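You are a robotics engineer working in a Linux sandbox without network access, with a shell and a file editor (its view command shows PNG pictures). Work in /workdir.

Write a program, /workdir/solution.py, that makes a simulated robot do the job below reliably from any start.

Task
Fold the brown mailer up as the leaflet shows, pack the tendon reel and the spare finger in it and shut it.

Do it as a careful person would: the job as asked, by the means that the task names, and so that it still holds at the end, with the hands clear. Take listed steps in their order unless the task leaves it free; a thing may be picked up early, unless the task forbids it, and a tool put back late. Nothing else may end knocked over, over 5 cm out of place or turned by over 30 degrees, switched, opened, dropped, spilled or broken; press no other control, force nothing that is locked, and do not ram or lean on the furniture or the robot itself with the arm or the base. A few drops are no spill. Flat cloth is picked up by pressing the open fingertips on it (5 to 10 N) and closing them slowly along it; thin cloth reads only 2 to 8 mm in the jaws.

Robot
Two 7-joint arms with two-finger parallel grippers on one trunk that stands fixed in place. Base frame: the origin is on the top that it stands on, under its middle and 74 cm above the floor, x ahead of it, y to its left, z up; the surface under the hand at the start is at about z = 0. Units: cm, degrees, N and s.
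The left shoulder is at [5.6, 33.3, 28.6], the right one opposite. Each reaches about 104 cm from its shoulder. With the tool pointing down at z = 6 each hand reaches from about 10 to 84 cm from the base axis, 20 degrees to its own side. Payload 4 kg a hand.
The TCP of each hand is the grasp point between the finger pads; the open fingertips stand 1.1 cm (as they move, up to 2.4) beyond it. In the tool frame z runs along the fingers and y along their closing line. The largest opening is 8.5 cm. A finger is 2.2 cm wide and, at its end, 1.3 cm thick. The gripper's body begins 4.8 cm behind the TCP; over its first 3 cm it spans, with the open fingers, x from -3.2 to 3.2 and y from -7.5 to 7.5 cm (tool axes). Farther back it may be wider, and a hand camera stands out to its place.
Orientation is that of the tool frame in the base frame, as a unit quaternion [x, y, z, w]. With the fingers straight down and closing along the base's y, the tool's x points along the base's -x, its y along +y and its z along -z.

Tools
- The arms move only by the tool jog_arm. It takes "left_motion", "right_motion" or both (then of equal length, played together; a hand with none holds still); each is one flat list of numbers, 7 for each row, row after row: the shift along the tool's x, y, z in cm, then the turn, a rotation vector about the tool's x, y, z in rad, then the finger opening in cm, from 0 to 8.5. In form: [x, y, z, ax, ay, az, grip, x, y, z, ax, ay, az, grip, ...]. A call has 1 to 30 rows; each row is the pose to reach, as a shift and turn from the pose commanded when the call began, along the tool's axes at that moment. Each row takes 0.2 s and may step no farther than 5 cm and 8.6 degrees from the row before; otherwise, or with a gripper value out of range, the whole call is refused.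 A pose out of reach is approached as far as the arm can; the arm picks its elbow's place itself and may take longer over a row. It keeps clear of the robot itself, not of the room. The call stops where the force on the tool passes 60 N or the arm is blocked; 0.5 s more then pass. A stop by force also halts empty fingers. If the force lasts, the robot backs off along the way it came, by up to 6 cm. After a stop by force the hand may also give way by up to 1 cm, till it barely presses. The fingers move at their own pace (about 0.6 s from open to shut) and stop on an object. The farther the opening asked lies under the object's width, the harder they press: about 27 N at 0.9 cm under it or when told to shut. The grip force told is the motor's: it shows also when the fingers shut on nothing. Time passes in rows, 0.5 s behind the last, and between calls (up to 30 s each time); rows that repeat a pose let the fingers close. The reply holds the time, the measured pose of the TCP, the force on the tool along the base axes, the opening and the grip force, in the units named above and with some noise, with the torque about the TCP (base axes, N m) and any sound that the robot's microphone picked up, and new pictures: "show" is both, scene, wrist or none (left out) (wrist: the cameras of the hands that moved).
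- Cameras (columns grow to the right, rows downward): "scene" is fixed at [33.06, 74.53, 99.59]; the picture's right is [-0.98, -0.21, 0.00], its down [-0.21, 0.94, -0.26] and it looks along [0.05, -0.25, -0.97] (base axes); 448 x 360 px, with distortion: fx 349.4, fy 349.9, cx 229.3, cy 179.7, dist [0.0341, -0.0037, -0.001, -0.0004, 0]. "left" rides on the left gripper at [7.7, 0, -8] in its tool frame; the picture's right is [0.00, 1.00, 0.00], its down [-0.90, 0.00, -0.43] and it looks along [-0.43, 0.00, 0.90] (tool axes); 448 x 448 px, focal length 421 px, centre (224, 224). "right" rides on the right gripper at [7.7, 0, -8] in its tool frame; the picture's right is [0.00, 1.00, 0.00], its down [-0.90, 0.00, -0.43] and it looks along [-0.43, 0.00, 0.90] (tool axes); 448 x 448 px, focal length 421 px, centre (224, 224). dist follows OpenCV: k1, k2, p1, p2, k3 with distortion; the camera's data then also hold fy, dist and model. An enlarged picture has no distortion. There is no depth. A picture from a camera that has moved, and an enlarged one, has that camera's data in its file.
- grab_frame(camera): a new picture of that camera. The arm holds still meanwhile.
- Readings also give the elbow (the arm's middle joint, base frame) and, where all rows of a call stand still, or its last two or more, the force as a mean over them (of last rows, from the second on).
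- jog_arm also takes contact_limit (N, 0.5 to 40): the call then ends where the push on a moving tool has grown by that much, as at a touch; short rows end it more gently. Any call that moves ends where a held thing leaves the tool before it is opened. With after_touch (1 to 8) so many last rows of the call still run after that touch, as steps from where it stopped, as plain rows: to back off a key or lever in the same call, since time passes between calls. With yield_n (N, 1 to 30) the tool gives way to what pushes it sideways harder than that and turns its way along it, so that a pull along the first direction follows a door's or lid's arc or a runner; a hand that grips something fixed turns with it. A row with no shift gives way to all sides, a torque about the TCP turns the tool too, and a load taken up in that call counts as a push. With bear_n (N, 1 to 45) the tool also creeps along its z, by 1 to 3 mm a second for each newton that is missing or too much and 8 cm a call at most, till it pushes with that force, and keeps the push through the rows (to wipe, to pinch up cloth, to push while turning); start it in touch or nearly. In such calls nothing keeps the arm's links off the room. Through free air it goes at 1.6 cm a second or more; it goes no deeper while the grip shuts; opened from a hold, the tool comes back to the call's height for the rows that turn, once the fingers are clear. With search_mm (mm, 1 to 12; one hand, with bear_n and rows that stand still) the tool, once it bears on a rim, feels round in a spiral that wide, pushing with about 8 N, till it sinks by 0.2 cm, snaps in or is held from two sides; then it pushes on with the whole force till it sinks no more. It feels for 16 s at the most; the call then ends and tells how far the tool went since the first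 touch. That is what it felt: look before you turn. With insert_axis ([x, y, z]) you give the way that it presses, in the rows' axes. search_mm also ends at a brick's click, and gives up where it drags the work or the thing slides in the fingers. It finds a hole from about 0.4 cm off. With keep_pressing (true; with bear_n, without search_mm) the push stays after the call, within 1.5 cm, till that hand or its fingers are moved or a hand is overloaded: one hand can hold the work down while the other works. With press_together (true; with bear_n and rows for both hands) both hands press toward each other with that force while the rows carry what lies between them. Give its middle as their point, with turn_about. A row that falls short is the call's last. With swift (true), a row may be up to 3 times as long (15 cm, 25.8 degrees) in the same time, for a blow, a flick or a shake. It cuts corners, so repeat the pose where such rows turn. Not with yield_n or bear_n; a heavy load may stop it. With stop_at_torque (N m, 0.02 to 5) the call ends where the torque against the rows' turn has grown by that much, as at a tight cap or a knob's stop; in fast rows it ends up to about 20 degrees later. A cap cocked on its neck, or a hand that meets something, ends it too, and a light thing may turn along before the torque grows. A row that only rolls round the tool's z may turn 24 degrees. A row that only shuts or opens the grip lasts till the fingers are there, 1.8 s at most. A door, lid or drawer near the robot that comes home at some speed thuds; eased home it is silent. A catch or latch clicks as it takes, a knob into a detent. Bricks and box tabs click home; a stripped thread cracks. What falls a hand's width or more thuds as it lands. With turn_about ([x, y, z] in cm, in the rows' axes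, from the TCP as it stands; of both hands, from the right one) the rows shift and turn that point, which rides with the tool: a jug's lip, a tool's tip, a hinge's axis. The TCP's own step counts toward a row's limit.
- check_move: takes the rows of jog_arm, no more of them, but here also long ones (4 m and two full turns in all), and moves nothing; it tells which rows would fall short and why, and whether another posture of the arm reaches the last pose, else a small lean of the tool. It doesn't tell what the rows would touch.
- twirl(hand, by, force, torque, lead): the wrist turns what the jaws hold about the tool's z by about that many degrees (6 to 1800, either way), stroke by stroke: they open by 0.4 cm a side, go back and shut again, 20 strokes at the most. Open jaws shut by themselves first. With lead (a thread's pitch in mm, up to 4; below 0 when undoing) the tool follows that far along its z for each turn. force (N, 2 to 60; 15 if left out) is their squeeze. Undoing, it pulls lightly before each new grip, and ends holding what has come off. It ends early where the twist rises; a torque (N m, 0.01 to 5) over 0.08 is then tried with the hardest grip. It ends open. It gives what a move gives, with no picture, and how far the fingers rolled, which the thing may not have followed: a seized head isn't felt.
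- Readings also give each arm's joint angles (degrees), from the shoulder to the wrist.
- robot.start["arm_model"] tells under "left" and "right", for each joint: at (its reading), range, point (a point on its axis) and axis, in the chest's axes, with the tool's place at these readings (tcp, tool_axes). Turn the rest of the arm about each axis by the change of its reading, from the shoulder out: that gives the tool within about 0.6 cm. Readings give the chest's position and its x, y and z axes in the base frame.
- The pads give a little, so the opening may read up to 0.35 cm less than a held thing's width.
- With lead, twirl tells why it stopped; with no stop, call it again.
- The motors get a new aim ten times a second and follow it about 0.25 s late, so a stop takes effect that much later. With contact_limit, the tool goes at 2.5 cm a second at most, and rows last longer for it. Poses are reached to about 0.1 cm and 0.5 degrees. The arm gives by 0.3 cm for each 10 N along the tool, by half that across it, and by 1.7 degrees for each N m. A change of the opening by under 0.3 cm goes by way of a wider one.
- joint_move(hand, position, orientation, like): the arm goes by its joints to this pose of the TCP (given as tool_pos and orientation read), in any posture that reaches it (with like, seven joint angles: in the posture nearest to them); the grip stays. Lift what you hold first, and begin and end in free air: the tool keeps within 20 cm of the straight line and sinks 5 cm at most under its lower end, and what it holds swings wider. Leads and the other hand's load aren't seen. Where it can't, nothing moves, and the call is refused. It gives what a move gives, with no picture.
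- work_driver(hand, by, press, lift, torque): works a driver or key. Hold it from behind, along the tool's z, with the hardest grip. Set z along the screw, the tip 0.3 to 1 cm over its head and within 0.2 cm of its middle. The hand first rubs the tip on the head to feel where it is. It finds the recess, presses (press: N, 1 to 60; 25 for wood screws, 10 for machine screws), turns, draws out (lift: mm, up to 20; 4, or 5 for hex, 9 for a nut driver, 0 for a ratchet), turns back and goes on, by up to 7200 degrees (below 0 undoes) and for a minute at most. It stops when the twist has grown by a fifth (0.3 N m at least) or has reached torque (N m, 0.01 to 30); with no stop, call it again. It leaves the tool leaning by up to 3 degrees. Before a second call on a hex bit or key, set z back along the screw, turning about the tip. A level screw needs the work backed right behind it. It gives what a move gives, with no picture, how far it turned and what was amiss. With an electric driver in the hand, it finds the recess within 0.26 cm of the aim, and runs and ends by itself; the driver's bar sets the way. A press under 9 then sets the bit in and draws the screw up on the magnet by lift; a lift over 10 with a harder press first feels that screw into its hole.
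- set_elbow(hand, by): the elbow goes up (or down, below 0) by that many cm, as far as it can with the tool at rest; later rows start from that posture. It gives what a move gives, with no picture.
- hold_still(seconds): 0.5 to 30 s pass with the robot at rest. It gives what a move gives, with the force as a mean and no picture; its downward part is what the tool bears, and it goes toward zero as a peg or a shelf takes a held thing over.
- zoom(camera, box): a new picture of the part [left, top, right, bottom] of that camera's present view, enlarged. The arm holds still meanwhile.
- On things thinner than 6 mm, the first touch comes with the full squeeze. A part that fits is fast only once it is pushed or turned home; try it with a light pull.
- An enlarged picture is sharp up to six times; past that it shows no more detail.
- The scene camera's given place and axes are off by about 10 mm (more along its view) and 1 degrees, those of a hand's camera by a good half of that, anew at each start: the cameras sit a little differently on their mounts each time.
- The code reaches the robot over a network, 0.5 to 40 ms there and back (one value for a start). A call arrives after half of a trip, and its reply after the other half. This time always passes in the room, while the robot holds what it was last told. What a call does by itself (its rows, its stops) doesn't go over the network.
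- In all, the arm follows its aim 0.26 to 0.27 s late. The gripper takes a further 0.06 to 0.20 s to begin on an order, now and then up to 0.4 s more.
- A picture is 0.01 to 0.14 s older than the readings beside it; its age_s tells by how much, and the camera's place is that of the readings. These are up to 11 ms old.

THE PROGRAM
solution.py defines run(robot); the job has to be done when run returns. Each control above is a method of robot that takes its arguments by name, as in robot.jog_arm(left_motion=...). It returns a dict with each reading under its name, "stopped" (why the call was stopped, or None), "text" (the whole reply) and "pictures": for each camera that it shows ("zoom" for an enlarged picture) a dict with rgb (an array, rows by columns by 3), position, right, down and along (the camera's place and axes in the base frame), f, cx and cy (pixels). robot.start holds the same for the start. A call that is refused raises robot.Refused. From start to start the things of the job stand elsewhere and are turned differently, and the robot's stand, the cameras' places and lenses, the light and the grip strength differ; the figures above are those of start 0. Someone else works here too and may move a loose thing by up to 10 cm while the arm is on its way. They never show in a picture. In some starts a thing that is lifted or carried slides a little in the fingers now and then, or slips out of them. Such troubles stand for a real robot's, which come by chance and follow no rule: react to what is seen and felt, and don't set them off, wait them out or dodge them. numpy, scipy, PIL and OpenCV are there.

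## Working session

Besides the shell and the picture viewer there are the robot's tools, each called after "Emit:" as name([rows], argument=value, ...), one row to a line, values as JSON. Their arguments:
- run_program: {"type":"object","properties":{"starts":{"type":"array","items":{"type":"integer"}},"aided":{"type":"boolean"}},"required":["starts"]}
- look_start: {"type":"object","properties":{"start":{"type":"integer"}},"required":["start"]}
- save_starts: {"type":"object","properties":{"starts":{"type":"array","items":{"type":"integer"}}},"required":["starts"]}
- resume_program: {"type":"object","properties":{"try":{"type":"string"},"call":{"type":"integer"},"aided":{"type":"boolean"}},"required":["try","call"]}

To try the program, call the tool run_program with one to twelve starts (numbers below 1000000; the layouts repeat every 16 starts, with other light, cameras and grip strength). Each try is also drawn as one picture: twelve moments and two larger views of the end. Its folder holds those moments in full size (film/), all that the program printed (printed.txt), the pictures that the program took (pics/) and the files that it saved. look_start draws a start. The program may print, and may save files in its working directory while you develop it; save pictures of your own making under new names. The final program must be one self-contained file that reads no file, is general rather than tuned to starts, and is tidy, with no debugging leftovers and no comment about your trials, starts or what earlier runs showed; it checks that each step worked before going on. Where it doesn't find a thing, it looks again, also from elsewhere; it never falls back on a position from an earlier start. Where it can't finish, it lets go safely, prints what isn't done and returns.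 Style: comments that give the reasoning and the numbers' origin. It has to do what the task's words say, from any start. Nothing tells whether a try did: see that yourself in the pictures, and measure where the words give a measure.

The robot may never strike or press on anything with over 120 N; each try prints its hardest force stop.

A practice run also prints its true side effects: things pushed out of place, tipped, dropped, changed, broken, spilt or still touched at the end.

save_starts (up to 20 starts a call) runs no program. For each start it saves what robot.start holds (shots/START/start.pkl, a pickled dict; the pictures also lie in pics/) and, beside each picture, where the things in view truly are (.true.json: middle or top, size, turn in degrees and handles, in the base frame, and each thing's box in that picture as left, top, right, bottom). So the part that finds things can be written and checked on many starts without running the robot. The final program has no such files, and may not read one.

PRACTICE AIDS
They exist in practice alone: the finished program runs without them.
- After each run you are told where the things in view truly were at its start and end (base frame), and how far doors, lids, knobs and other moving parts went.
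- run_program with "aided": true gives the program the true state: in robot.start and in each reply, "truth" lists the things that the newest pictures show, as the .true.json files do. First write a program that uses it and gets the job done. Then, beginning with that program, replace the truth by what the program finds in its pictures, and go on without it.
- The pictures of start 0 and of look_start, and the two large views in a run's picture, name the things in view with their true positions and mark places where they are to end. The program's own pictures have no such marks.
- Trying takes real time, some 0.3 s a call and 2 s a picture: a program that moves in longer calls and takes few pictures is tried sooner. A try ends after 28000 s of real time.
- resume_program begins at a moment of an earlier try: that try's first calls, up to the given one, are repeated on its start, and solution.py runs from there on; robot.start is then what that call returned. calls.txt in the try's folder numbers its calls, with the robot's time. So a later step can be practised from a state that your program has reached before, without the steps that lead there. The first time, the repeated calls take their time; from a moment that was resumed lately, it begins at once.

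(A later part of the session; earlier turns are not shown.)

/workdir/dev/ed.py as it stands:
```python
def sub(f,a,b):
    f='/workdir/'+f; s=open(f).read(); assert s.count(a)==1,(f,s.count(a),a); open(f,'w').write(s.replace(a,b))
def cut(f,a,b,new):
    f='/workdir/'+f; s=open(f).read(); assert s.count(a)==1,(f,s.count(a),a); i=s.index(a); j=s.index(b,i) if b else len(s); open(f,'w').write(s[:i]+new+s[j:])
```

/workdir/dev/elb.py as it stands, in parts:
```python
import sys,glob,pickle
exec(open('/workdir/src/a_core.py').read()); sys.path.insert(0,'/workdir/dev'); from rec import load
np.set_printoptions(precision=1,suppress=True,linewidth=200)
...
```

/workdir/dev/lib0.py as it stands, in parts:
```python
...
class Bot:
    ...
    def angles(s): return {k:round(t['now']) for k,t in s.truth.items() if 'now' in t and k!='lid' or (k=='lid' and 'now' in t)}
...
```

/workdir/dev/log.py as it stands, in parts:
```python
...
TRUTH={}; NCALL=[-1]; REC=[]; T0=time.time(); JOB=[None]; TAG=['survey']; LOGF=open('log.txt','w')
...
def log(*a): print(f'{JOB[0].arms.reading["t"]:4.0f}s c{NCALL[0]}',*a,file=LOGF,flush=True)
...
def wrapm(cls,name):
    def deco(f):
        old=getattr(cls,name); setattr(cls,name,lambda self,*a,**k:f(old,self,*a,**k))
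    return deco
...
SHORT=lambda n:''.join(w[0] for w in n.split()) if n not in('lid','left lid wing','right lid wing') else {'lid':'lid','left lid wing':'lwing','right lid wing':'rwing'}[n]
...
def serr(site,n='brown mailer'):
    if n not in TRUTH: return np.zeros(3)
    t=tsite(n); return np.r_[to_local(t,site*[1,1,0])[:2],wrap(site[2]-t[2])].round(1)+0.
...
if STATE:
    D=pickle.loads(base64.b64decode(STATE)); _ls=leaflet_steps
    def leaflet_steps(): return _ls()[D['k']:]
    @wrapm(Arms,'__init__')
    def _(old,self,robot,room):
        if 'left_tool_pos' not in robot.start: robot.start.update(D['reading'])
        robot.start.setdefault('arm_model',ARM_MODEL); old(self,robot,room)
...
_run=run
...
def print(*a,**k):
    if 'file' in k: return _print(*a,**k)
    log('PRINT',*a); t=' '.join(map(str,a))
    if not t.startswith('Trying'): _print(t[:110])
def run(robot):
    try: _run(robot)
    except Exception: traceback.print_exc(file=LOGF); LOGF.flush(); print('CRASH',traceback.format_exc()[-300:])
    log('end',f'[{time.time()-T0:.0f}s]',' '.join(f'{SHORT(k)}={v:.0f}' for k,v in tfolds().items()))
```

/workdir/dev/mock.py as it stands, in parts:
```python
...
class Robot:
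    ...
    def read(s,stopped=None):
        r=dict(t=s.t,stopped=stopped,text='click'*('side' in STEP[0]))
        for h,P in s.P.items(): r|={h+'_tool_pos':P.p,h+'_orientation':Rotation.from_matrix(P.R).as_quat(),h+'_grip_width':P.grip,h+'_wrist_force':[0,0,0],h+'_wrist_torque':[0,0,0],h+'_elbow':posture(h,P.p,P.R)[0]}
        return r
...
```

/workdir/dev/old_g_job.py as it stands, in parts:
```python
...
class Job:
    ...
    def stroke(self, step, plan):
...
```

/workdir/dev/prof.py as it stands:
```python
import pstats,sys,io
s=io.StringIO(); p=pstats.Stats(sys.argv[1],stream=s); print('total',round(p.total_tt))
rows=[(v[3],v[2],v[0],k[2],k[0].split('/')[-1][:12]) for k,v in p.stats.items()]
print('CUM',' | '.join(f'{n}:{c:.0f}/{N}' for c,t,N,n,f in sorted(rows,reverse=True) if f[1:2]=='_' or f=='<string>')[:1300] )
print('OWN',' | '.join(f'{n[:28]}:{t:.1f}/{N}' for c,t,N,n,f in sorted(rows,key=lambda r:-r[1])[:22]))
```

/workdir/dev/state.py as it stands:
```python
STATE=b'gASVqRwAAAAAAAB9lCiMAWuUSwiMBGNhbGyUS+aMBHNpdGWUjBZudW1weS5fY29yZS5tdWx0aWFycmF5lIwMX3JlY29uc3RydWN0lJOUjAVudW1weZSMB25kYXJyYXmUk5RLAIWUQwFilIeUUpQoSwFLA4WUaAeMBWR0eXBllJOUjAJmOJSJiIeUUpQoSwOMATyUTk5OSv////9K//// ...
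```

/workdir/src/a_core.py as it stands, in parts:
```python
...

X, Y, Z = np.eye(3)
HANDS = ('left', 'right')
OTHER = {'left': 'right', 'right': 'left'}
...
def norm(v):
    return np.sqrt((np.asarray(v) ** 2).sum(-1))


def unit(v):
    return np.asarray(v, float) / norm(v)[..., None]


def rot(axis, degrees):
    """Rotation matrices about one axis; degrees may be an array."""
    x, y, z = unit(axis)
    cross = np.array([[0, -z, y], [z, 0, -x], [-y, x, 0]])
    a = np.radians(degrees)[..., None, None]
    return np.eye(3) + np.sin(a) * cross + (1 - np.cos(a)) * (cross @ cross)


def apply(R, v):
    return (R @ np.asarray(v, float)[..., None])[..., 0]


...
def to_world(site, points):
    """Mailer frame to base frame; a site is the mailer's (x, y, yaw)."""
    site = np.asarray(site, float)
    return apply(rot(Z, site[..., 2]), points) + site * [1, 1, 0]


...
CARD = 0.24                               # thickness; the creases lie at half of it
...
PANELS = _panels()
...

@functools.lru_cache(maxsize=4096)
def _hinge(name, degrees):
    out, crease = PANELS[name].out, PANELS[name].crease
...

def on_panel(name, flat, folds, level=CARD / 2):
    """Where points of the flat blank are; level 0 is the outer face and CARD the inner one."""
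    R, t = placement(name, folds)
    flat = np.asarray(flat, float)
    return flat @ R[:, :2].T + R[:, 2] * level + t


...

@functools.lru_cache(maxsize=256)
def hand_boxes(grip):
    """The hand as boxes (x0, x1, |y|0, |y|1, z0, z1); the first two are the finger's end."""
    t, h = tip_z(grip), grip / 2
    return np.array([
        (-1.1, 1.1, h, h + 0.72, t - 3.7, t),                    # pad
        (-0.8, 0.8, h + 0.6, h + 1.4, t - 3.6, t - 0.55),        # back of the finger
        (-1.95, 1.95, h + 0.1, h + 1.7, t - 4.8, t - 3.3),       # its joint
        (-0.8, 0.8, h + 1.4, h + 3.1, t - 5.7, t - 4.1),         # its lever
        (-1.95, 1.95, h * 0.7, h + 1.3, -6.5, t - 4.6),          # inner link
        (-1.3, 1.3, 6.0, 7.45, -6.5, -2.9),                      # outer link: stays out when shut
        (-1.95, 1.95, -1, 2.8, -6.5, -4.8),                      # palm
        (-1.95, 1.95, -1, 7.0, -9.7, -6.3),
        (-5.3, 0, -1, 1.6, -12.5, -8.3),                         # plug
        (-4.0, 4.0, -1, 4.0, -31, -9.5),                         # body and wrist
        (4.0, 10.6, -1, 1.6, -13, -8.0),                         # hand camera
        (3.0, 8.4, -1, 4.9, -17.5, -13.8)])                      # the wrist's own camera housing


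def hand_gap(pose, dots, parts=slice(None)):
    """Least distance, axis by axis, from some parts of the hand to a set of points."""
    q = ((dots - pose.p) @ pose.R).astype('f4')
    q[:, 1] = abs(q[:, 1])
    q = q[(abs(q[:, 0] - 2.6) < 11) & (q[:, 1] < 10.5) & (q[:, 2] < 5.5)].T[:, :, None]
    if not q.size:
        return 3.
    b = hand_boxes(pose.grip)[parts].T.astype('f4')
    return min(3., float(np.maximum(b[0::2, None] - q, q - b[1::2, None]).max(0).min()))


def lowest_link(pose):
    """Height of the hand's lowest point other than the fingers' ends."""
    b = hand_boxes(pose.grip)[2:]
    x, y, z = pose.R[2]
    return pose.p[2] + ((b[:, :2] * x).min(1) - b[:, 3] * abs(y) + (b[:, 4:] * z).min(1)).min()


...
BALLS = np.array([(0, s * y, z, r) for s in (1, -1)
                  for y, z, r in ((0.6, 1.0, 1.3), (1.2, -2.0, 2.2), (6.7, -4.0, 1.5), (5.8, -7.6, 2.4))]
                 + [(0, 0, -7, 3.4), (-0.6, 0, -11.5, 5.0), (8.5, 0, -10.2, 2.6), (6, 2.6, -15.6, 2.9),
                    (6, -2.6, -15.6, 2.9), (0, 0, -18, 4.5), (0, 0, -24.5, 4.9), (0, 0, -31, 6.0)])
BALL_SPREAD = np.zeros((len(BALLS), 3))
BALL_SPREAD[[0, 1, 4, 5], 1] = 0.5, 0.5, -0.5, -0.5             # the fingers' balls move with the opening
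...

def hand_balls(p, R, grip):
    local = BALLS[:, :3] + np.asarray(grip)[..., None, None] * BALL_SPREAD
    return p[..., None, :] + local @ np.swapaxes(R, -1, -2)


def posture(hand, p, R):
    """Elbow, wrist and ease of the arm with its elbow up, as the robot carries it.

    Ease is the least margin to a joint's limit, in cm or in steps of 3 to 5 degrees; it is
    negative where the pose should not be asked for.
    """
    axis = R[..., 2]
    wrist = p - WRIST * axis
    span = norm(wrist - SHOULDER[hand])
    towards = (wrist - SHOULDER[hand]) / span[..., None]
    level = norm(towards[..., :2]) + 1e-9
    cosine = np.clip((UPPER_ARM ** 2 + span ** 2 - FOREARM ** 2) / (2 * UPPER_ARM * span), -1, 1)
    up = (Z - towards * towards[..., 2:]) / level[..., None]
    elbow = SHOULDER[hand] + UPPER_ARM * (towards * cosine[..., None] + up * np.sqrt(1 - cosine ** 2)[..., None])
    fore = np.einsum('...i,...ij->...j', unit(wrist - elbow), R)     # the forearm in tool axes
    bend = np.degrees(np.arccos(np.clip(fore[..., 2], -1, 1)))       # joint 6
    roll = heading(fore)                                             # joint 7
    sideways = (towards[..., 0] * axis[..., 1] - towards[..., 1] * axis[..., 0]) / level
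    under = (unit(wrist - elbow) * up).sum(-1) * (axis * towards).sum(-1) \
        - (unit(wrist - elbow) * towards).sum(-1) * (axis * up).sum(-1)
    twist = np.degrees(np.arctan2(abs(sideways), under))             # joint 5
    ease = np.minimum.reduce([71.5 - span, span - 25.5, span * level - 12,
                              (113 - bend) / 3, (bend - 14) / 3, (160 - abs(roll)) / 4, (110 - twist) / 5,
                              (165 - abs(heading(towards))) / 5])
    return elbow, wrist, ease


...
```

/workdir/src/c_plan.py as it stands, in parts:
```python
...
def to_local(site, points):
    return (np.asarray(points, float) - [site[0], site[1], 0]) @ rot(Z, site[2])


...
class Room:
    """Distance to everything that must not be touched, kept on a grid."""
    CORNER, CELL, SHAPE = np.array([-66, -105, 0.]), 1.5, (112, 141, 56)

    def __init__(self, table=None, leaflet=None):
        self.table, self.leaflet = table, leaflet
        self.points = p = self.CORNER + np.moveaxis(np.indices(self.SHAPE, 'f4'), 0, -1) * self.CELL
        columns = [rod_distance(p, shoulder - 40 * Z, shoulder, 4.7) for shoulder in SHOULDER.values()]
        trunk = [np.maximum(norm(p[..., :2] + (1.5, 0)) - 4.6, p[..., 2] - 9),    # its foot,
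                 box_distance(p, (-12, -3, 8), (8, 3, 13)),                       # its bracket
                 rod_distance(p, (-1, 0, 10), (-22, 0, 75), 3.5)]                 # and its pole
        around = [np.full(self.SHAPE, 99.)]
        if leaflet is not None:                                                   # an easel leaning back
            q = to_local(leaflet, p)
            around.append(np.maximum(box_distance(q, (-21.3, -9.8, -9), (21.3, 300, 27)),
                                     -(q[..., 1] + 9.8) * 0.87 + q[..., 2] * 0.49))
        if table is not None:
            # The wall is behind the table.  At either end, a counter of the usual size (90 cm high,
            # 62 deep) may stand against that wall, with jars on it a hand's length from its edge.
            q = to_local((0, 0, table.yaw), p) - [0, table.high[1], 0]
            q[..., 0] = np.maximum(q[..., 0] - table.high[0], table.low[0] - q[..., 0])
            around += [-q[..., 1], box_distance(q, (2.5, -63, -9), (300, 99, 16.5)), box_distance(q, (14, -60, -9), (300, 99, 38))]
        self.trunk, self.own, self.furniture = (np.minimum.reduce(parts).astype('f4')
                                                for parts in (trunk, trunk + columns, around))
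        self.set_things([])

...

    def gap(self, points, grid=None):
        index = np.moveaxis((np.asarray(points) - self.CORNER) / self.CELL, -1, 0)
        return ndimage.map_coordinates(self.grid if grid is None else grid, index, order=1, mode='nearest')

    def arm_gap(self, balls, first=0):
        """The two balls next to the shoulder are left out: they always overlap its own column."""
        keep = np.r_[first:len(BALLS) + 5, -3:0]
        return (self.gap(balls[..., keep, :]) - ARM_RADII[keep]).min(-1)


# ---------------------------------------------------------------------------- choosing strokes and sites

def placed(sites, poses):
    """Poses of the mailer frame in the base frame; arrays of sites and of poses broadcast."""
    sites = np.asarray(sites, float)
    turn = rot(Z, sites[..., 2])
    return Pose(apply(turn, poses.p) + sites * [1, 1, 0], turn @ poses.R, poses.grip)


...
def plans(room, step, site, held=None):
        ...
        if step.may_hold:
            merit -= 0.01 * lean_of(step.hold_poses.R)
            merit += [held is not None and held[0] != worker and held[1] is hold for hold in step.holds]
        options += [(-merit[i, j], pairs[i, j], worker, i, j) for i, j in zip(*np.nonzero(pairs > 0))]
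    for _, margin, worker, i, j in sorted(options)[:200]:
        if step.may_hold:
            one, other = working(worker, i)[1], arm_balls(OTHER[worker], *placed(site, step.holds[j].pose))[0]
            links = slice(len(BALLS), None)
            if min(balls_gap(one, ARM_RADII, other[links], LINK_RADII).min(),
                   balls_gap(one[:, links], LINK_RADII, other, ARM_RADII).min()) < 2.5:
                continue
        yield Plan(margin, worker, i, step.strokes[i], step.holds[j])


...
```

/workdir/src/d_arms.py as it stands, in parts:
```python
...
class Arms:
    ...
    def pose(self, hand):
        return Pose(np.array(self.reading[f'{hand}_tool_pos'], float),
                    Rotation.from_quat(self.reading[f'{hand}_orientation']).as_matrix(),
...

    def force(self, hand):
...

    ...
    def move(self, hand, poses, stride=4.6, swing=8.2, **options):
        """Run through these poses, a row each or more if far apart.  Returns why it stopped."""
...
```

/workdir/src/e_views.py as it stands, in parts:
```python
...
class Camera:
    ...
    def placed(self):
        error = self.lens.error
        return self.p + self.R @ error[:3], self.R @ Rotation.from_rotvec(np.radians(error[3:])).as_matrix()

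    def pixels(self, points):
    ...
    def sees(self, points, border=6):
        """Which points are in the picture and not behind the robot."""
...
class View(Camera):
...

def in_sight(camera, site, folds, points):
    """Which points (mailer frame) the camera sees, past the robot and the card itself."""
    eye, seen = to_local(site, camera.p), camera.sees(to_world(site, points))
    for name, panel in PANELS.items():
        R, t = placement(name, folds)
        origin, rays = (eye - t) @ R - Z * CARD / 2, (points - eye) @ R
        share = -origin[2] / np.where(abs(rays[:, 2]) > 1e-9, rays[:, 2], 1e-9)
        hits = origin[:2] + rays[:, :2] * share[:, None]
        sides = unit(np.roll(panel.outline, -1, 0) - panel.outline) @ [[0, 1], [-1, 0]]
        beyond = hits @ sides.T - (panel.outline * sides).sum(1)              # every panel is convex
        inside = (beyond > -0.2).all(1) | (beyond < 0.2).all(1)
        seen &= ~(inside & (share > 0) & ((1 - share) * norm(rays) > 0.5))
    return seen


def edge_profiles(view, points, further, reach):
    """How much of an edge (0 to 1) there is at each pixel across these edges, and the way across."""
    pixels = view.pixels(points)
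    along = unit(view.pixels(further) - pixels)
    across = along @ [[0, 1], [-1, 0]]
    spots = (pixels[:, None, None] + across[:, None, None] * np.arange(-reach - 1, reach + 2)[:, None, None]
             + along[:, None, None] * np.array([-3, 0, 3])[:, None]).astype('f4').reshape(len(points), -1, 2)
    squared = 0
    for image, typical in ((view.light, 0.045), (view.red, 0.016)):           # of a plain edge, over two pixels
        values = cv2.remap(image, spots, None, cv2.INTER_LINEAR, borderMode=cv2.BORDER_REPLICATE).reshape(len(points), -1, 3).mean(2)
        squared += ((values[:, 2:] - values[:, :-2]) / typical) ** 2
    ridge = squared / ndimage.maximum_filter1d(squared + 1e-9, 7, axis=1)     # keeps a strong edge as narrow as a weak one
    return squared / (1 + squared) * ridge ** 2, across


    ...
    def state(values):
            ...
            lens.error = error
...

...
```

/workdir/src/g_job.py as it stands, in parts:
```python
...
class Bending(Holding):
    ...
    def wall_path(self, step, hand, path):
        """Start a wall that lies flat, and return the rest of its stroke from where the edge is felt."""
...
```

```bash
cd /workdir && export OMP_NUM_THREADS=1 && ( timeout 500 python dev/vtest.py runs/071_start17 > /tmp/v_old.txt 2>&1 & ) ; python - <<'E'
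exec(open('dev/ed.py').read())
A='src/a_core.py'
sub(A,'''    return np.sqrt((np.asarray(v) ** 2).sum(-1))
''','''    return np.sqrt(np.einsum('...i,...i', v, v))
''')
sub(A,'''    x, y, z = unit(axis)
    cross = np.array([[0, -z, y], [z, 0, -x], [-y, x, 0]])
    a = np.radians(degrees)[..., None, None]
    return np.eye(3) + np.sin(a) * cross + (1 - np.cos(a)) * (cross @ cross)
''','''    cross, square = _cross_matrices(*axis)
    a = np.radians(degrees)[..., None, None]
    return SAME + np.sin(a) * cross + (1 - np.cos(a)) * square
''')
sub(A,'''def rot(axis, degrees):''','''@functools.lru_cache(maxsize=256)
def _cross_matrices(*axis):
    x, y, z = unit(axis)
    cross = np.array([[0, -z, y], [z, 0, -x], [-y, x, 0]])
    return cross, cross @ cross


def rot(axis, degrees):''')
sub(A,"X, Y, Z = np.eye(3)\n","X, Y, Z = SAME = np.eye(3)\n")
sub(A,'''    return (R @ np.asarray(v, float)[..., None])[..., 0]
''','''    return np.einsum('...ij,...j->...i', R, v)
''')
sub(A,'''    site = np.asarray(site, float)
    return apply(rot(Z, site[..., 2]), points) + site * [1, 1, 0]
''','''    (x, y, yaw), (u, v, w) = (np.moveaxis(np.asarray(part, float), -1, 0) for part in (site, points))
    cos, sin = np.cos(np.radians(yaw)), np.sin(np.radians(yaw))
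    return np.stack(np.broadcast_arrays(x + cos * u - sin * v, y + sin * u + cos * v, w), -1)
''')
cut(A,'@functools.lru_cache(maxsize=4096)\ndef _hinge','def on_panel','''def _lineage(name):
    return (*_lineage(PANELS[name].parent), name) if name != 'base' else ()


LINEAGE = {name: _lineage(name) for name in PANELS}              # the creases between the base and a panel


@functools.lru_cache(maxsize=4096)
def _placement(name, *angles):
    if name == 'base':
        return SAME, np.zeros(3)
    parent, crease, out, _ = PANELS[name]
    (R, t), turn = _placement(parent, *angles[:-1]), rot((out[1], -out[0], 0), angles[-1])
    pivot = out * crease + Z * CARD / 2
    return R @ turn, R @ (pivot - turn @ pivot) + t


def placement(name, folds):
    """(R, t) that take a panel from the flat blank to where these fold angles put it."""
    return _placement(name, *(float(folds.get(crease, 0)) for crease in LINEAGE[name]))


''')
cut(A,'def hand_gap','def lowest_link','''def hand_gap(pose, dots, parts=slice(None)):
    """Least distance, axis by axis, from some parts of the hand to a set of points; 3 cm at most."""
    q = (pose.R.T @ dots.T - (pose.p @ pose.R)[:, None]).astype('f4')
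    q[1] = abs(q[1])
    q = q[:, None, (abs(q[0] - 2.6) < 11) & (q[1] < 10.5) & (q[2] < 5.5)]
    b = hand_boxes(pose.grip)[parts].T[:, :, None]
    return float(np.maximum(b[0::2] - q, q - b[1::2]).max(0).min(initial=3))


''')
sub(A,"-17.5, -13.8)])                      # the wrist's","-17.5, -13.8)], 'f4')                # the wrist's")
cut(A,'BALL_SPREAD = np.zeros','LINK_RADII','''BALL_SPREAD = np.zeros(len(BALLS))
BALL_SPREAD[[0, 1, 4, 5]] = 0.5, 0.5, -0.5, -0.5                 # the fingers' balls move with the opening
''')
cut(A,'def hand_balls','def posture','''def hand_balls(p, R, grip):
    fixed = (R.reshape(-1, 3) @ BALLS[:, :3].T).reshape(*R.shape[:-1], len(BALLS))
    spread = R[..., 1:2] * np.asarray(grip)[..., None, None] * BALL_SPREAD
    return np.swapaxes(p[..., None] + fixed + spread, -1, -2)


''')
C='src/c_plan.py'
cut(C,'    def gap(self','    def arm_gap','''    def gap(self, points, grid=None):
        """Interpolated between the cells; OpenCV does that for two axes many times faster than SciPy."""
        x, y, z = (np.clip((np.asarray(points)[..., k].astype('f4').ravel() - self.CORNER[k]) / self.CELL, 0, size - 1.05)
                   for k, size in enumerate(self.SHAPE))
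        sheet, width = (self.grid if grid is None else grid).reshape(-1, self.SHAPE[2]), min(len(x), 4096)
        if not width:
            return np.zeros(np.shape(points)[:-1])
        columns, rows = (np.resize(part, (-(-len(x) // width), width)) for part in (z, y + np.floor(x) * self.SHAPE[1]))
        near, far = (cv2.remap(sheet[skip:], columns, rows, cv2.INTER_LINEAR).ravel()[:len(x)] for skip in (0, self.SHAPE[1]))
        return (near + (far - near) * (x - np.floor(x))).reshape(np.shape(points)[:-1])

''')
sub(C,"np.array([-66, -105, 0.]), 1.5","(-66, -105, 0), 1.5")
sub(C,"self.points = p = self.CORNER + np.moveaxis(np.indices(self.SHAPE, 'f4'), 0, -1) * self.CELL","self.points = p = np.moveaxis(np.indices(self.SHAPE, 'f4'), 0, -1) * self.CELL + np.array(self.CORNER, 'f4')")
V='src/e_views.py'
cut(V,'def in_sight','def edge_profiles','''def _shades(outline):
    """A panel's outline, 2 mm larger and with its last corner repeated so that all have eight."""
    grown = outline + 0.2 * np.sign(outline - outline.mean(0))
    return np.pad(grown, ((0, 8 - len(grown)), (0, 0)), 'edge')


SHADES = {name: _shades(panel.outline) for name, panel in PANELS.items()}


@functools.lru_cache(maxsize=8)
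def shades(*folds):
    """The corners of all panels and the next corner of each; a panel's middle and its normal."""
    corners = np.array([on_panel(name, outline, dict(folds)) for name, outline in SHADES.items()])
    return corners, np.roll(corners, -1, 1), corners.mean(1), np.array([placement(name, dict(folds))[0][:, 2] for name in SHADES])


def in_sight(camera, site, folds, points):
    """Which points (mailer frame) the camera sees, past the robot and the card itself.

    Every panel is convex: it hides what is inside the pyramid from the eye through its outline, and beyond it.
    """
    (corners, following, middles, normals), eye = shades(*folds.items()), to_local(site, camera.p)
    rays, faces = (points - eye).T, np.cross(corners - eye, following - eye)
    faces *= np.sign(faces @ (middles - eye)[..., None])
    inside = (faces.reshape(-1, 3) @ rays >= 0).reshape(len(faces), 8, -1).all(1)
    share = ((middles - eye) * normals).sum(1)[:, None] / (normals @ rays + 1e-9)
    return camera.sees(to_world(site, points)) & ~(inside & (share > 0) & ((1 - share) * norm(rays.T) > 0.5)).any(0)


''')
sub(V,'''        error = self.lens.error
        return self.p + self.R @ error[:3], self.R @ Rotation.from_rotvec(np.radians(error[3:])).as_matrix()
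''','''        error = self.lens.error
        return self.p + self.R @ error[:3], self.R @ cv2.Rodrigues(np.radians(error[3:]))[0]
''')
E
sed -n 1,30p src/a_core.py >/dev/null; python -m cProfile -o /tmp/mock0.prof dev/mock.py 0; python dev/prof.py /tmp/mock0.prof; cat /tmp/v_old.txt
```

```text
The mailer is folded, packed and shut.
0    110s cpu, sim 658s, calls 254
total 111
CUM run:110/1 | do:105/17 | attempt:91/17 | choose:87/17 | reposition:71/4 | better_site:45/4 | best_margin:40/19 | prepare:30/278 | comfort:28/5033 | margins:23/272 | __init__:20/4 | look_at:18/48 | plans:17/429 | look_at_card:17/44 | find_card:17/19 | arm_balls:15/14192 | hand_gap:15/49008 | posture:15/25161 | worked:14/17 | is_clear:14/303 | gap:14/7596 | clearance:12/933 | arm_gap:11/6137 | worth:9/4084 | <genexpr>:9/10916 | in_sight:9/7135 | to_world:6/8519 | on_panel:6/212332 | raised_dots:6/10732 | hold_margin:6/472 | can_hold:5/10 | <genexpr>:5/19863 | <genexpr>:5/30384 | <genexpr>:5/65 | <genexpr>:5/65 | norm:5/197154 | working:4/1677 | set_things:4/114 | note:4/112 | try_flights:4/88 | picks:4/52 | <lambda>:4/368 | ear_stroke:4/368 | at:4/11560 | move:4/231 | box_distance:4/128 | rot:4/84406 | sees:4/7309 | balls_gap:3/7986 | placed:3/6745 | hand_balls:3/14884 | unit:3/83329 | polar:3/5169 | travel:2/42 | fly:2/100 | get_ready:2/15 | rotvec:2/7875 | placement:2/232926 | air_route:2/100 | pushing:2/19700 | slide:2/4 | __init__:2/2 | meet:2/10 | <genexpr>:2/20 | gaps:1/339 | to_local:1/7852 | <module>:1/1 | free_run:1/239 | asides:1/18 | <genexpr>:1/19863 | resting_poses:1/18 | upright:1/24731 | is_free:1/188 | lowest_link:1/19047 | <lambda>:1/220 | wing_stroke:1/220 | rise:1
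OWN <method 'reduce' of 'numpy.u:13.2/468588 | hand_gap:7.4/49008 | posture:6.3/25161 | <remap>:5.1/13242 | on_panel:4.2/212332 | arm_balls:3.8/14192 | arm_gap:3.7/6137 | to_world:3.7/8519 | rot:3.5/84406 | <built-in method numpy._core:3.2/229060 | balls_gap:2.8/7986 | hand_balls:2.8/14884 | <method 'astype' of 'numpy.n:2.6/129386 | gap:2.2/7596 | _clip:1.8/106799 | stack:1.8/8986 | norm:1.7/197154 | box_distance:1.6/128 | in_sight:1.6/7135 | sees:1.5/7309 | <genexpr>:1.4/30384 | raised_dots:1.1/10732
2 [ 0.1  0.  -0.5] 0.99/0.06 fw=70(70) 1s
6 [ 0.1  0.  -0.3] 0.96/0.06 bw=66(65) lid=13(14) 7s
8 [-0.1  0.1  0. ] 0.98/0.05 bw=96(94) lid=-43(-42) lbe=-46(-46) rbe=-46(-46) 6s
10 [0.2 0.  0.3] 0.98/0.06 lbe=82(84) 1s
11 [0.2 0.1 0.3] 0.97/0.05 lfe=85(86) 1s
15 [-0.1 -0.1  0.3] 0.98/0.06 rbe=80(80) 1s
16 [-0.1  0.   0.2] 0.96/0.05 rfe=85(86) 1s
17 [-0.1  0.   0.5] 0.97/0.05 row=43(41) rwt=18(26) riw=11(5) 2s
18 [-0.1  0.   0.3] 0.96/0.05 row=90(90) rwt=90(80) riw=90(99) 2s
20 [0.  0.  0.3] 0.95/0.04 row=90(90) rwt=90(89) riw=90(90) 2s
22 [0.2 0.  0.3] 0.96/0.06 low=41(40) lwt=19(25) liw=12(5) 2s
23 [0.1 0.  0.4] 0.96/0.05 low=90(90) lwt=90(77) liw=90(102) 2s
26 [-0.1 -0.1  0.3] 0.92/0.04 low=90(90) lwt=90(92) liw=90(88) 2s
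33 [-0.1  0.2  0.2] 0.96/0.04 lwing=98(98) 1s
35 [-0.1  0.2  0.2] 0.94/0.04 rwing=98(97) 1s
37 [ 0.   0.  -0.4] 0.94/0.04 tf=46(49) 1s
41 [-0.1 -0.1  0.1] 0.93/0.05 fw=90(84) lid=91(90) lwing=98(98) rwing=98(97) tf=85(90) 6s
```

```bash
cd /workdir && export OMP_NUM_THREADS=1 && python -m cProfile -o /tmp/v.prof dev/vtest.py runs/071_start17; python dev/prof.py /tmp/v.prof
```

```text
2 [ 0.1  0.  -0.5] 0.99/0.06 fw=70(70) 1s
6 [ 0.1  0.  -0.3] 0.96/0.06 bw=66(65) lid=13(14) 7s
8 [-0.1  0.1  0. ] 0.98/0.05 bw=96(94) lid=-43(-42) lbe=-46(-46) rbe=-46(-46) 7s
10 [0.2 0.  0.3] 0.98/0.06 lbe=82(84) 1s
11 [0.2 0.1 0.3] 0.97/0.05 lfe=85(86) 1s
15 [-0.1 -0.1  0.3] 0.98/0.06 rbe=80(80) 1s
16 [-0.1  0.   0.2] 0.96/0.05 rfe=85(86) 1s
17 [-0.1  0.   0.5] 0.97/0.05 row=43(41) rwt=18(26) riw=11(5) 2s
18 [-0.1  0.   0.3] 0.96/0.05 row=90(90) rwt=90(80) riw=90(99) 2s
20 [0.  0.  0.3] 0.95/0.04 row=90(90) rwt=90(89) riw=90(90) 2s
22 [0.2 0.  0.3] 0.96/0.06 low=41(40) lwt=19(25) liw=12(5) 2s
23 [0.1 0.  0.4] 0.96/0.05 low=90(90) lwt=90(77) liw=90(102) 2s
26 [-0.1 -0.1  0.3] 0.92/0.04 low=90(90) lwt=90(92) liw=90(88) 2s
33 [-0.1  0.2  0.2] 0.96/0.04 lwing=98(98) 1s
35 [-0.1  0.2  0.2] 0.94/0.04 rwing=98(97) 1s
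37 [ 0.   0.  -0.4] 0.94/0.04 tf=46(49) 1s
41 [-0.1 -0.1  0.1] 0.93/0.05 fw=90(84) lid=91(90) lwing=98(98) rwing=98(97) tf=85(90) 6s
total 41
CUM read_card:39/17 | score:30/4354 | edge_score:30/4354 | in_sight:16/8980 | edge_profiles:11/8980 | fit_card:9/34 | measure:5/136 | sees:5/8980 | to_world:5/27956 | on_panel:4/151530 | card_edges:4/5506 | shades:4/4450 | pixels:3/29244 | placement:2/227388 | <genexpr>:2/83868 | placed:2/29244 | norm:1/37455 | unit:1/18119 | rot:1/19226 | <genexpr>:1/682067 | to_local:1/8997 | import_module:1/24 | __getattr__:1/2 | <module>:1/1 | _placement:0/8507 | __init__:0/34 | <module>:0/1 | <module>:0/1 | <module>:0/1 | __getattr__:0/9 | <module>:0/1 | <module>:0/1 | leaflet_steps:0/1 | add:0/17 | __init__:0/17 | <module>:0/1 | _compile:0/1332 | <module>:0/1 | compile:0/253 | <module>:0/1 | <module>:0/1 | <module>:0/1 | <module>:0/1 | <genexpr>:0/11055 | <module>:0/1 | <module>:0/1 | <module>:0/1 | <module>:0/1 | <module>:0/1 | _holds:0/1 | ear_step:0/4 | bootstrap:0/1 | <lambda>:0/4 | ear_stroke:0/4 | at:0/128 | <module>:0/1 | <module>:0/1 | state:0/1186 | side_step:0/4 | <lambda>:0/4 | <module>:0/1 | <module>:0/1 | outcomes:0/17 | press:0/270 | <module>:0/1 | <module>:0/1 | side_stroke:0/2 | <module>:0/1 | pushing:0/202 | <module>:0/1 | upright:0/551 | <module>:0/1 | spread_over:0/17 | leaned:0/650 | wall_step:0/2 | <lambda>:0/2 | wall_stroke:0/2 | <module>:0/1 | _edges:0/17 | shut_step:0/1 
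OWN edge_profiles:3.4/8980 | on_panel:2.6/151530 | <method 'reduce' of 'numpy.u:2.5/144032 | sees:2.4/8980 | <remap>:2.3/17960 | in_sight:2.3/8980 | to_world:1.7/27956 | pixels:1.3/29244 | fit_card:1.1/34 | normalize_axis_tuple:1.1/170368 | card_edges:1.0/5506 | placement:1.0/227388 | <Rodrigues>:0.9/29244 | moveaxis:0.8/82942 | _mean:0.7/41019 | _clip:0.7/9293 | placed:0.7/29244 | rot:0.7/19226 | edge_score:0.7/4354 | cross:0.6/9010 | shades:0.6/4450 | stack:0.6/27956
```

```bash
cd /workdir && for s in 21 25 31; do echo "#### $s"; ./lg runs/071_start$s 1 170 | head -22; done; for s in 16 17 19 20 23 24 26 27; do echo "#### $s"; ./lg runs/071_start$s 1 170 | awk '/== 2/{exit} {print}' | grep -v glance; done
```

```text
#### 21
 138s c79 == 1 raise the back wall [332s] [28. 37.4 152.7]
 152s c84 glance3 prior [0.1 0.1 -0.3] fit [-0.2 0.1 -0.8] 0.96/0.05 free 0.96 
 161s c90 hold right flap [-17.7 -0. 0.9] lean 38 g 5.71
 161s c90 bend left m 0.9 axis [-0.2 -0. 1. ] cam [0. -1. 0.] tip [-3.1 27.8 0.2]
 218s c112 find4 prior [0. -0.2 -0.3] err [0.1 -0.1 0. ] 0.99/0.05 bw=0(-0) lid=18(18) 
 258s c117 glance5 prior [0.1 -0.1 0. ] fit [-0.3 0.2 0. ] 1.00/0.09 free 1.00 
 274s c122 hold right flap [-17.7 -0. 0.9] lean 38 g 5.76
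 274s c122 bend left m 0.9 axis [-0.2 -0. 1. ] cam [0. 1. 0.] tip [-3.1 27.8 0.2]
 294s c130 flap slipped
 315s c138 flap slipped
 339s c147 flap slipped
 364s c156 flap slipped
 364s c156 TROUBLE the edge kept slipping off the finger
 403s c168 find6 prior [0.1 -0.3 0.2] err [0.2 0. 0.1] 0.98/0.05 bw=-1(-0) lid=22(19) 
 457s c174 glance7 prior [0.2 0. 0.1] fit [-0.2 0.3 0.1] 1.00/0.08 free 1.00 
 478s c180 hold right flap [-17.7 -0. 0.9] lean 38 g 5.72
 478s c180 bend left m 0.8 axis [-0.2 -0.2 1. ] cam [0. -1. -0.2] tip [-3.1 27.7 0.4]
 499s c188 flap slipped
 520s c196 flap slipped
 542s c204 flap slipped
 563s c212 flap slipped
 563s c212 TROUBLE the edge kept slipping off the finger
#### 25
 130s c76 == 1 raise the back wall [313s] [26.4 39.6 -157.5]
 130s c76 slide 25.0 [26.4 39.64 -157.54] [23.4 48.64 -67.54]
 164s c78 glance3 prior [0.1 0. 0.5] fit [-0.3 -0.1 0.2] 0.97/0.30 free 0.97 
 172s c80 hold left pinch [-4.1 -5.1 3.4] lean 15 g 0.24
 199s c88 find4 prior [0. 0. 0.4] err [-0.1 0. 0.1] 0.98/0.05 
 216s c93 glance5 prior [-0.1 0. 0.1] fit [0. 0.1 0.4] 0.97/0.04 free 0.91 
 232s c98 hold right flap [17.6 0. 0.3] lean 20 g 7.18
 232s c98 bend left m 2.2 axis [-0.5 -0.2 0.9] cam [0. -1. -0.2] tip [-3.2 27.7 0.5]
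 378s c126 find6 prior [-0.1 0.3 -0.8] err [-0.1 0.3 -0.8] 0.75/0.12 0.73/0.12 0.73/0.09 0.73/0.09 0.70/0.08 0.70/0.08 bw=58(18) lid=16(15) the mailer was not found again
 378s c126 PRINT Giving up: the mailer was not found again. Not done: raise the back wall; set the back wall upright; fold in the left back ear; fold in the left front ea
 378s c126 end [1651s] liw=-0 lwt=-0 lfe=-1 low=0 tf=1 lbe=0 lid=15 rwing=0 fw=71 lwing=0 bw=18 rbe=0 row=0 rfe=-1 rwt=-0 riw=0
#### 31
 138s c79 == 1 raise the back wall [298s] [28.1 41.9 -108.8]
 157s c85 glance3 prior [0.1 0. 0.2] fit [0.1 -0.1 -0.4] 0.90/0.05 free 0.88 
 167s c91 hold right flap [17.6 0. 0.4] lean 20 g 7.11
 167s c91 bend left m 2.3 axis [-0.2 -0.2 1. ] cam [0. -1. -0.2] tip [-3.1 27.7 0.4]
 227s c113 find4 prior [0. 0.2 0.2] err [0. -0.1 0.3] 0.92/0.06 fw=79(71) bw=-0(12) lid=14(15) 
 266s c119 glance5 prior [0. -0.1 0.3] fit [0.3 -0.2 1. ] 0.53/0.06 free 0.49 ALARM
 307s c130 find6 prior [0. -0.1 0.3] err [0.1 0. 0.4] 0.76/0.06 0.75/0.06 0.78/0.05 0.78/0.05 0.82/0.04 bw=-1(12) 
 335s c138 hold right flap [17.6 -0. 0.4] lean 20 g 7.12
 335s c138 bend left m 2.3 axis [-0.2 -0. 1. ] cam [0. -1. 0.] tip [-3.1 27.8 0.2]
 363s c148 flap slipped
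 394s c159 flap slipped
 434s c172 flap slipped
 475s c185 flap slipped
 475s c185 TROUBLE the edge kept slipping off the finger
 585s c202 find7 prior [-0.3 0.2 0. ] err [0. 0.1 -0.1] 0.54/0.10 0.53/0.10 0.76/0.05 0.76/0.05 0.79/0.04 0.79/0.04 fw=81(70) bw=-1(14) lid=22(19) 
 633s c209 glance8 prior [0. 0.1 -0.1] fit [0.1 -0.3 0.7] 0.44/0.11 free 0.46 ALARM
 679s c219 find9 prior [0. 0.1 -0.1] err [0. 0. -0.1] 0.70/0.06 0.70/0.06 0.76/0.05 0.76/0.05 0.81/0.04 fw=83(70) bw=-1(14) 
 700s c226 hold right flap [17.6 -0. 0.4] lean 20 g 7.07
 700s c226 bend left m 2.3 axis [-0.2 -0.2 1. ] cam [0. 1. 0.2] tip [-3.1 27.7 0.4]
 722s c234 flap slipped
 742s c242 flap slipped
 764s c250 flap slipped
#### 16
 278s c141 == 1 raise the back wall [1157s] [24.1 44.9 -109.1]
 311s c150 hold right flap [17.6 -0. 0.4] lean 20 g 6.59
 311s c150 bend left m 2.5 axis [-0.5 -0.2 0.9] cam [0. -1. -0.2] tip [4.4 27.7 0.5]
 379s c172 find7 prior [0.1 -0.1 0.3] err [0.1 -0.1 0. ] 0.98/0.05 bw=65(63) lid=13(14) 
#### 17
 136s c78 == 1 raise the back wall [301s] [25.2 38.9 -127.5]
 136s c78 slide 8.0 [25.2 38.92 -127.52] [29.2 37.92 -97.52]
 177s c82 hold left pinch [-4.1 -5.1 3.4] lean 15 g 0.25
 197s c90 find4 prior [0.1 -0.1 0.6] err [0.1 0.1 0.3] 0.99/0.05 
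 229s c101 hold right flap [17.6 -0. 0.4] lean 20 g 6.71
 229s c101 bend left m 1.2 axis [-0.2 -0. 1. ] cam [0. -1. 0.] tip [-3.1 27.8 0.2]
 296s c123 find6 prior [0. 0.4 -0.7] err [0.1 0. -0.3] 0.96/0.06 bw=66(65) lid=13(14) 
#### 19
 140s c78 == 1 raise the back wall [315s] [27.4 42.6 -98.8]
 158s c88 hold right flap [17.6 -0. 0.4] lean 20 g 7.08
 158s c88 bend left m 2.2 axis [-0.2 -0. 1. ] cam [0. -1. 0.] tip [-3.1 27.8 0.2]
 215s c111 find4 prior [-0.3 0.7 -1.2] err [0. 0.2 -0.2] 0.92/0.06 bw=66(64) lid=11(12) 
#### 20
 129s c76 == 1 raise the back wall [299s] [29.4 40.2 173. ]
 129s c76 slide 6.0 [29.42 40.21 173.02] [28.42 36.21 513.02]
 166s c81 hold left pinch [-4.1 -5.1 3.4] lean 15 g 0.25
 180s c89 find4 prior [0.2 0. 0.1] err [0. 0.3 0. ] 0.98/0.05 
 207s c100 hold right flap [-17.6 -0. 0.4] lean 20 g 7.01
 207s c100 bend left m 1.0 axis [-0.2 -0. 1. ] cam [0. -1. 0.] tip [4.5 27.8 0.2]
 276s c122 find6 prior [-0.3 0.2 1.1] err [0. 0.2 0.6] 0.97/0.05 bw=63(62) lid=16(17) 
#### 23
 137s c79 == 1 raise the back wall [315s] [28. 43.2 -152.2]
 137s c79 slide 12.0 [28.04 43.2 -152.2 ] [25.04 43.2 -102.2 ]
 173s c83 hold left pinch [-4.1 -5.1 3.4] lean 15 g 0.23
 193s c91 find4 prior [-0.1 -0.1 -0.3] err [0. 0.2 -0.4] 0.98/0.05 
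 224s c101 hold right flap [17.6 -0. 0.4] lean 20 g 6.67
 224s c101 bend left m 1.8 axis [-0.2 -0. 1. ] cam [0. -1. 0.] tip [-3.1 27.8 0.2]
 292s c123 find6 prior [-0.1 0.3 -0.3] err [0.1 0.1 -0.2] 0.96/0.06 bw=64(64) lid=15(15) 
#### 24
 129s c77 == 1 raise the back wall [297s] [21.5 45.8 -120.2]
 129s c77 slide 9.0 [21.48 45.75 -120.21] [27.48 39.75 -110.21]
 171s c81 hold left pinch [-4.1 -5.1 3.4] lean 15 g 0.22
 189s c89 find4 prior [0.1 0. -0.2] err [0.1 0. -0.1] 0.99/0.06 
 221s c99 hold right flap [17.6 0. 0.4] lean 20 g 7.02
 221s c99 bend left m 2.3 axis [-0.2 -0. 1. ] cam [0. -1. 0.] tip [-3.1 27.8 0.2]
 288s c121 find6 prior [-0.1 -0.1 -1.4] err [0.2 -0.1 -0.2] 0.97/0.05 bw=66(64) lid=11(13) 
#### 26
 133s c79 == 1 raise the back wall [304s] [28.2 40.1 -151.1]
 133s c79 slide 10.0 [28.19 40.08 -151.1 ] [25.19 43.08 -111.1 ]
 171s c83 hold left pinch [-4.1 -5.1 3.4] lean 15 g 0.24
 192s c91 find4 prior [0.1 -0.1 0.1] err [0. 0.1 0. ] 0.98/0.05 
 222s c101 hold right flap [17.6 -0. 0.4] lean 20 g 6.82
 222s c101 bend left m 2.3 axis [-0.5 -0. 0.9] cam [0. -1. 0.] tip [4.4 27.8 0.3]
 296s c124 find6 prior [0. 0.2 -0.2] err [0. 0.1 0.1] 0.98/0.05 bw=67(66) lid=12(13) 
#### 27
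 145s c85 == 1 raise the back wall [328s] [24.4 33. -63.4]
 176s c98 hold right flap [17.6 -0. 0.4] lean 20 g 6.75
 176s c98 bend left m 0.9 axis [0.5 -0. 0.9] cam [0. -1. -0.] tip [3.2 27.8 0.3]
 237s c120 find4 prior [-0.1 0.2 0.3] err [0. -0.1 0.2] 0.97/0.05 bw=58(59) lid=22(20) 
```

```bash
cd /workdir; cat dev/x1.py dev/x2.py; cat runs/071_start21/calls.txt | sed -n 88,110p | cut -c1-200
```

```text
def st(j,hand,tag):
    a=j.arms; F=a.force(hand)@rot(Z,j.site[2]); P=a.pose(hand); gf=a.reading[f'{hand}_gripper_force']
    r=a.call('grab_frame',camera=hand); T={t['name'].replace('brown mailer ',''):t for t in r.get('truth') or []}
    tip=to_local(j.site,P.p+P.R[:,2]*2.4)
    log(tag,'tip',tip.round(2),'F',F.round(0),f'g {P.grip:.2f} {gf:.0f}N',' '.join(f'{SHORT(k)}={t["now"]:.0f}' for k,t in sorted(T.items()) if 'now' in t and ('right' in k and 'wing' not in k or k in('front wall','back wall'))),'clicks',a.clicks)
@wrapm(Bending,'bend')
def _(old,self,step,plan):
    arms,hand=self.arms,plan.worker; path=[placed(self.site,p) for p in plan.stroke]
    arms.move(hand,[path[1]],contact_limit=5); n=len(path)
    arms.move(hand,path[2:n-18]); st(self,hand,'pre')
    for a,b in((18,16),(16,14),(14,12),(12,9),(9,4)):
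        arms.move(hand,path[n-a:n-b]); st(self,hand,f'r{b}')
    arms.grip(hand,0); st(self,hand,'shut')
    arms.bear(hand,[arms.aim[hand]]*12,12); st(self,hand,'bear12')
    arms.bear(hand,[arms.aim[hand]]*12,25); st(self,hand,'bear25')
    arms.settle(hand); arms.move(hand,path[-4:]); st(self,hand,'end')
    raise KeyError
ONCE=[1]
@wrapm(Bending,'bend')
def _(old,self,step,plan):
    if step.kind=='roll' and ONCE:
        ONCE.pop(); s=plan.stroke; n=len(s); up=lambda p:p._replace(p=p.p+Z*1.0)
        plan=plan._replace(stroke=s[:n-17]+[up(p) for p in s[-4:]])
    old(self,step,plan)
88 157.2 s jog_arm
89 158.6 s jog_arm
90 160.0 s jog_arm
91 161.3 s jog_arm
92 162.3 s jog_arm
93 164.2 s jog_arm
94 164.9 s jog_arm
95 165.9 s jog_arm
96 168.5 s jog_arm
97 171.1 s jog_arm
98 175.1 s jog_arm
99 176.7 s jog_arm
100 177.6 s jog_arm
101 179.0 s jog_arm
102 181.4 s jog_arm
103 188.1 s jog_arm
104 192.1 s jog_arm
105 194.2 s jog_arm
106 196.8 s jog_arm
107 198.9 s jog_arm
108 201.1 s jog_arm
109 206.1 s jog_arm
110 210.9 s jog_arm
```

```bash
cd /workdir && cat > rs <<'E'
#!/bin/sh
# ./rs 071_start21:1,071_start25:1 [flags] : build with the states saved before those steps; prints the calls to resume from
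python - "$1" <<'EOP'
import sys,base64,pickle
S={}
for a in sys.argv[1].split(','):
    run,k=a.split(':'); b=open(f'runs/{run}/state{k}.pkl','rb').read(); c=pickle.loads(b)['call']
    t=[float(l.split()[1]) for l in open(f'runs/{run}/calls.txt') if l.split()[0]==str(c)][0]
    print('resume',run,'call',c,t); S[t]=base64.b64encode(b)
open('/workdir/dev/state.py','w').write(f'STATE={S!r}\n')
EOP
shift; ./build dev/state.py "$@"
E
python - <<'E'
exec(open('dev/ed.py').read())
L='dev/log.py'
sub(L,'''    D=pickle.loads(base64.b64decode(STATE)); _ls=leaflet_steps
''','''    D={}; _ls=leaflet_steps
''')
sub(L,'''        if 'left_tool_pos' not in robot.start: robot''','''        D.update(pickle.loads(base64.b64decode(STATE[min(STATE,key=lambda t:abs(t-robot.start.get('t',0)))]))); print('t',robot.start.get('t'),list(STATE),file=LOGF)
        if 'left_tool_pos' not in robot.start: robot''')
sub(L,'''def run(robot):
    try: _run(robot)
''','''def run(robot):
    import ctypes,glob,cProfile
    cv2.setNumThreads(1)
    for f in glob.glob(os.path.dirname(np.__file__)+'/../numpy.libs/*openblas*'): ctypes.CDLL(f).scipy_openblas_set_num_threads64_(1)
    P=cProfile.Profile() if globals().get('PROF') else None
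    try:
        P.runcall(_run,robot) if P else _run(robot)
        P and P.dump_stats('run.prof')
''')
sub(L,'''f'[{time.time()-T0:.0f}s]',' '.join''','''f'[{time.time()-T0:.0f}s, cpu {time.process_time():.0f}]',' '.join''')
E
cat > dev/x3.py <<'E'
def st(j,hand,tag):
    a=j.arms; F=a.force(hand)@rot(Z,j.site[2]); P=a.pose(hand); G=a.force(OTHER[hand])@rot(Z,j.site[2])
    T=TRUTH; tip=to_local(j.site,P.p+P.R[:,2]*2.4)
    log(tag,'tip',tip.round(1),'F',F.round(0),'H',G.round(0),' '.join(f'{SHORT(k)}={T[k]["now"]:.0f}' for k in('back wall','lid','tuck flap')),'site',serr(j.site),'z',T['brown mailer']['centre'][2])
@wrapm(Bending,'bend')
def _(old,self,step,plan):
    arms,hand=self.arms,plan.worker; path=[placed(self.site,p) for p in plan.stroke]
    log('bend',plan.stroke[2].R[:,2],plan.stroke[2].p)
    rows=self.wall_path(step,hand,path); st(self,hand,'start')
    for k in range(0,len(rows),2):
        arms.move(hand,rows[k:k+2],show='scene' if k%4==0 else 'none'); st(self,hand,k)
    raise KeyError
E
./rs 071_start25:1,071_start21:1,071_start31:1 dev/x3.py
```

```text
resume 071_start25 call 76 130.2
resume 071_start21 call 79 138.3
resume 071_start31 call 79 138.1
```

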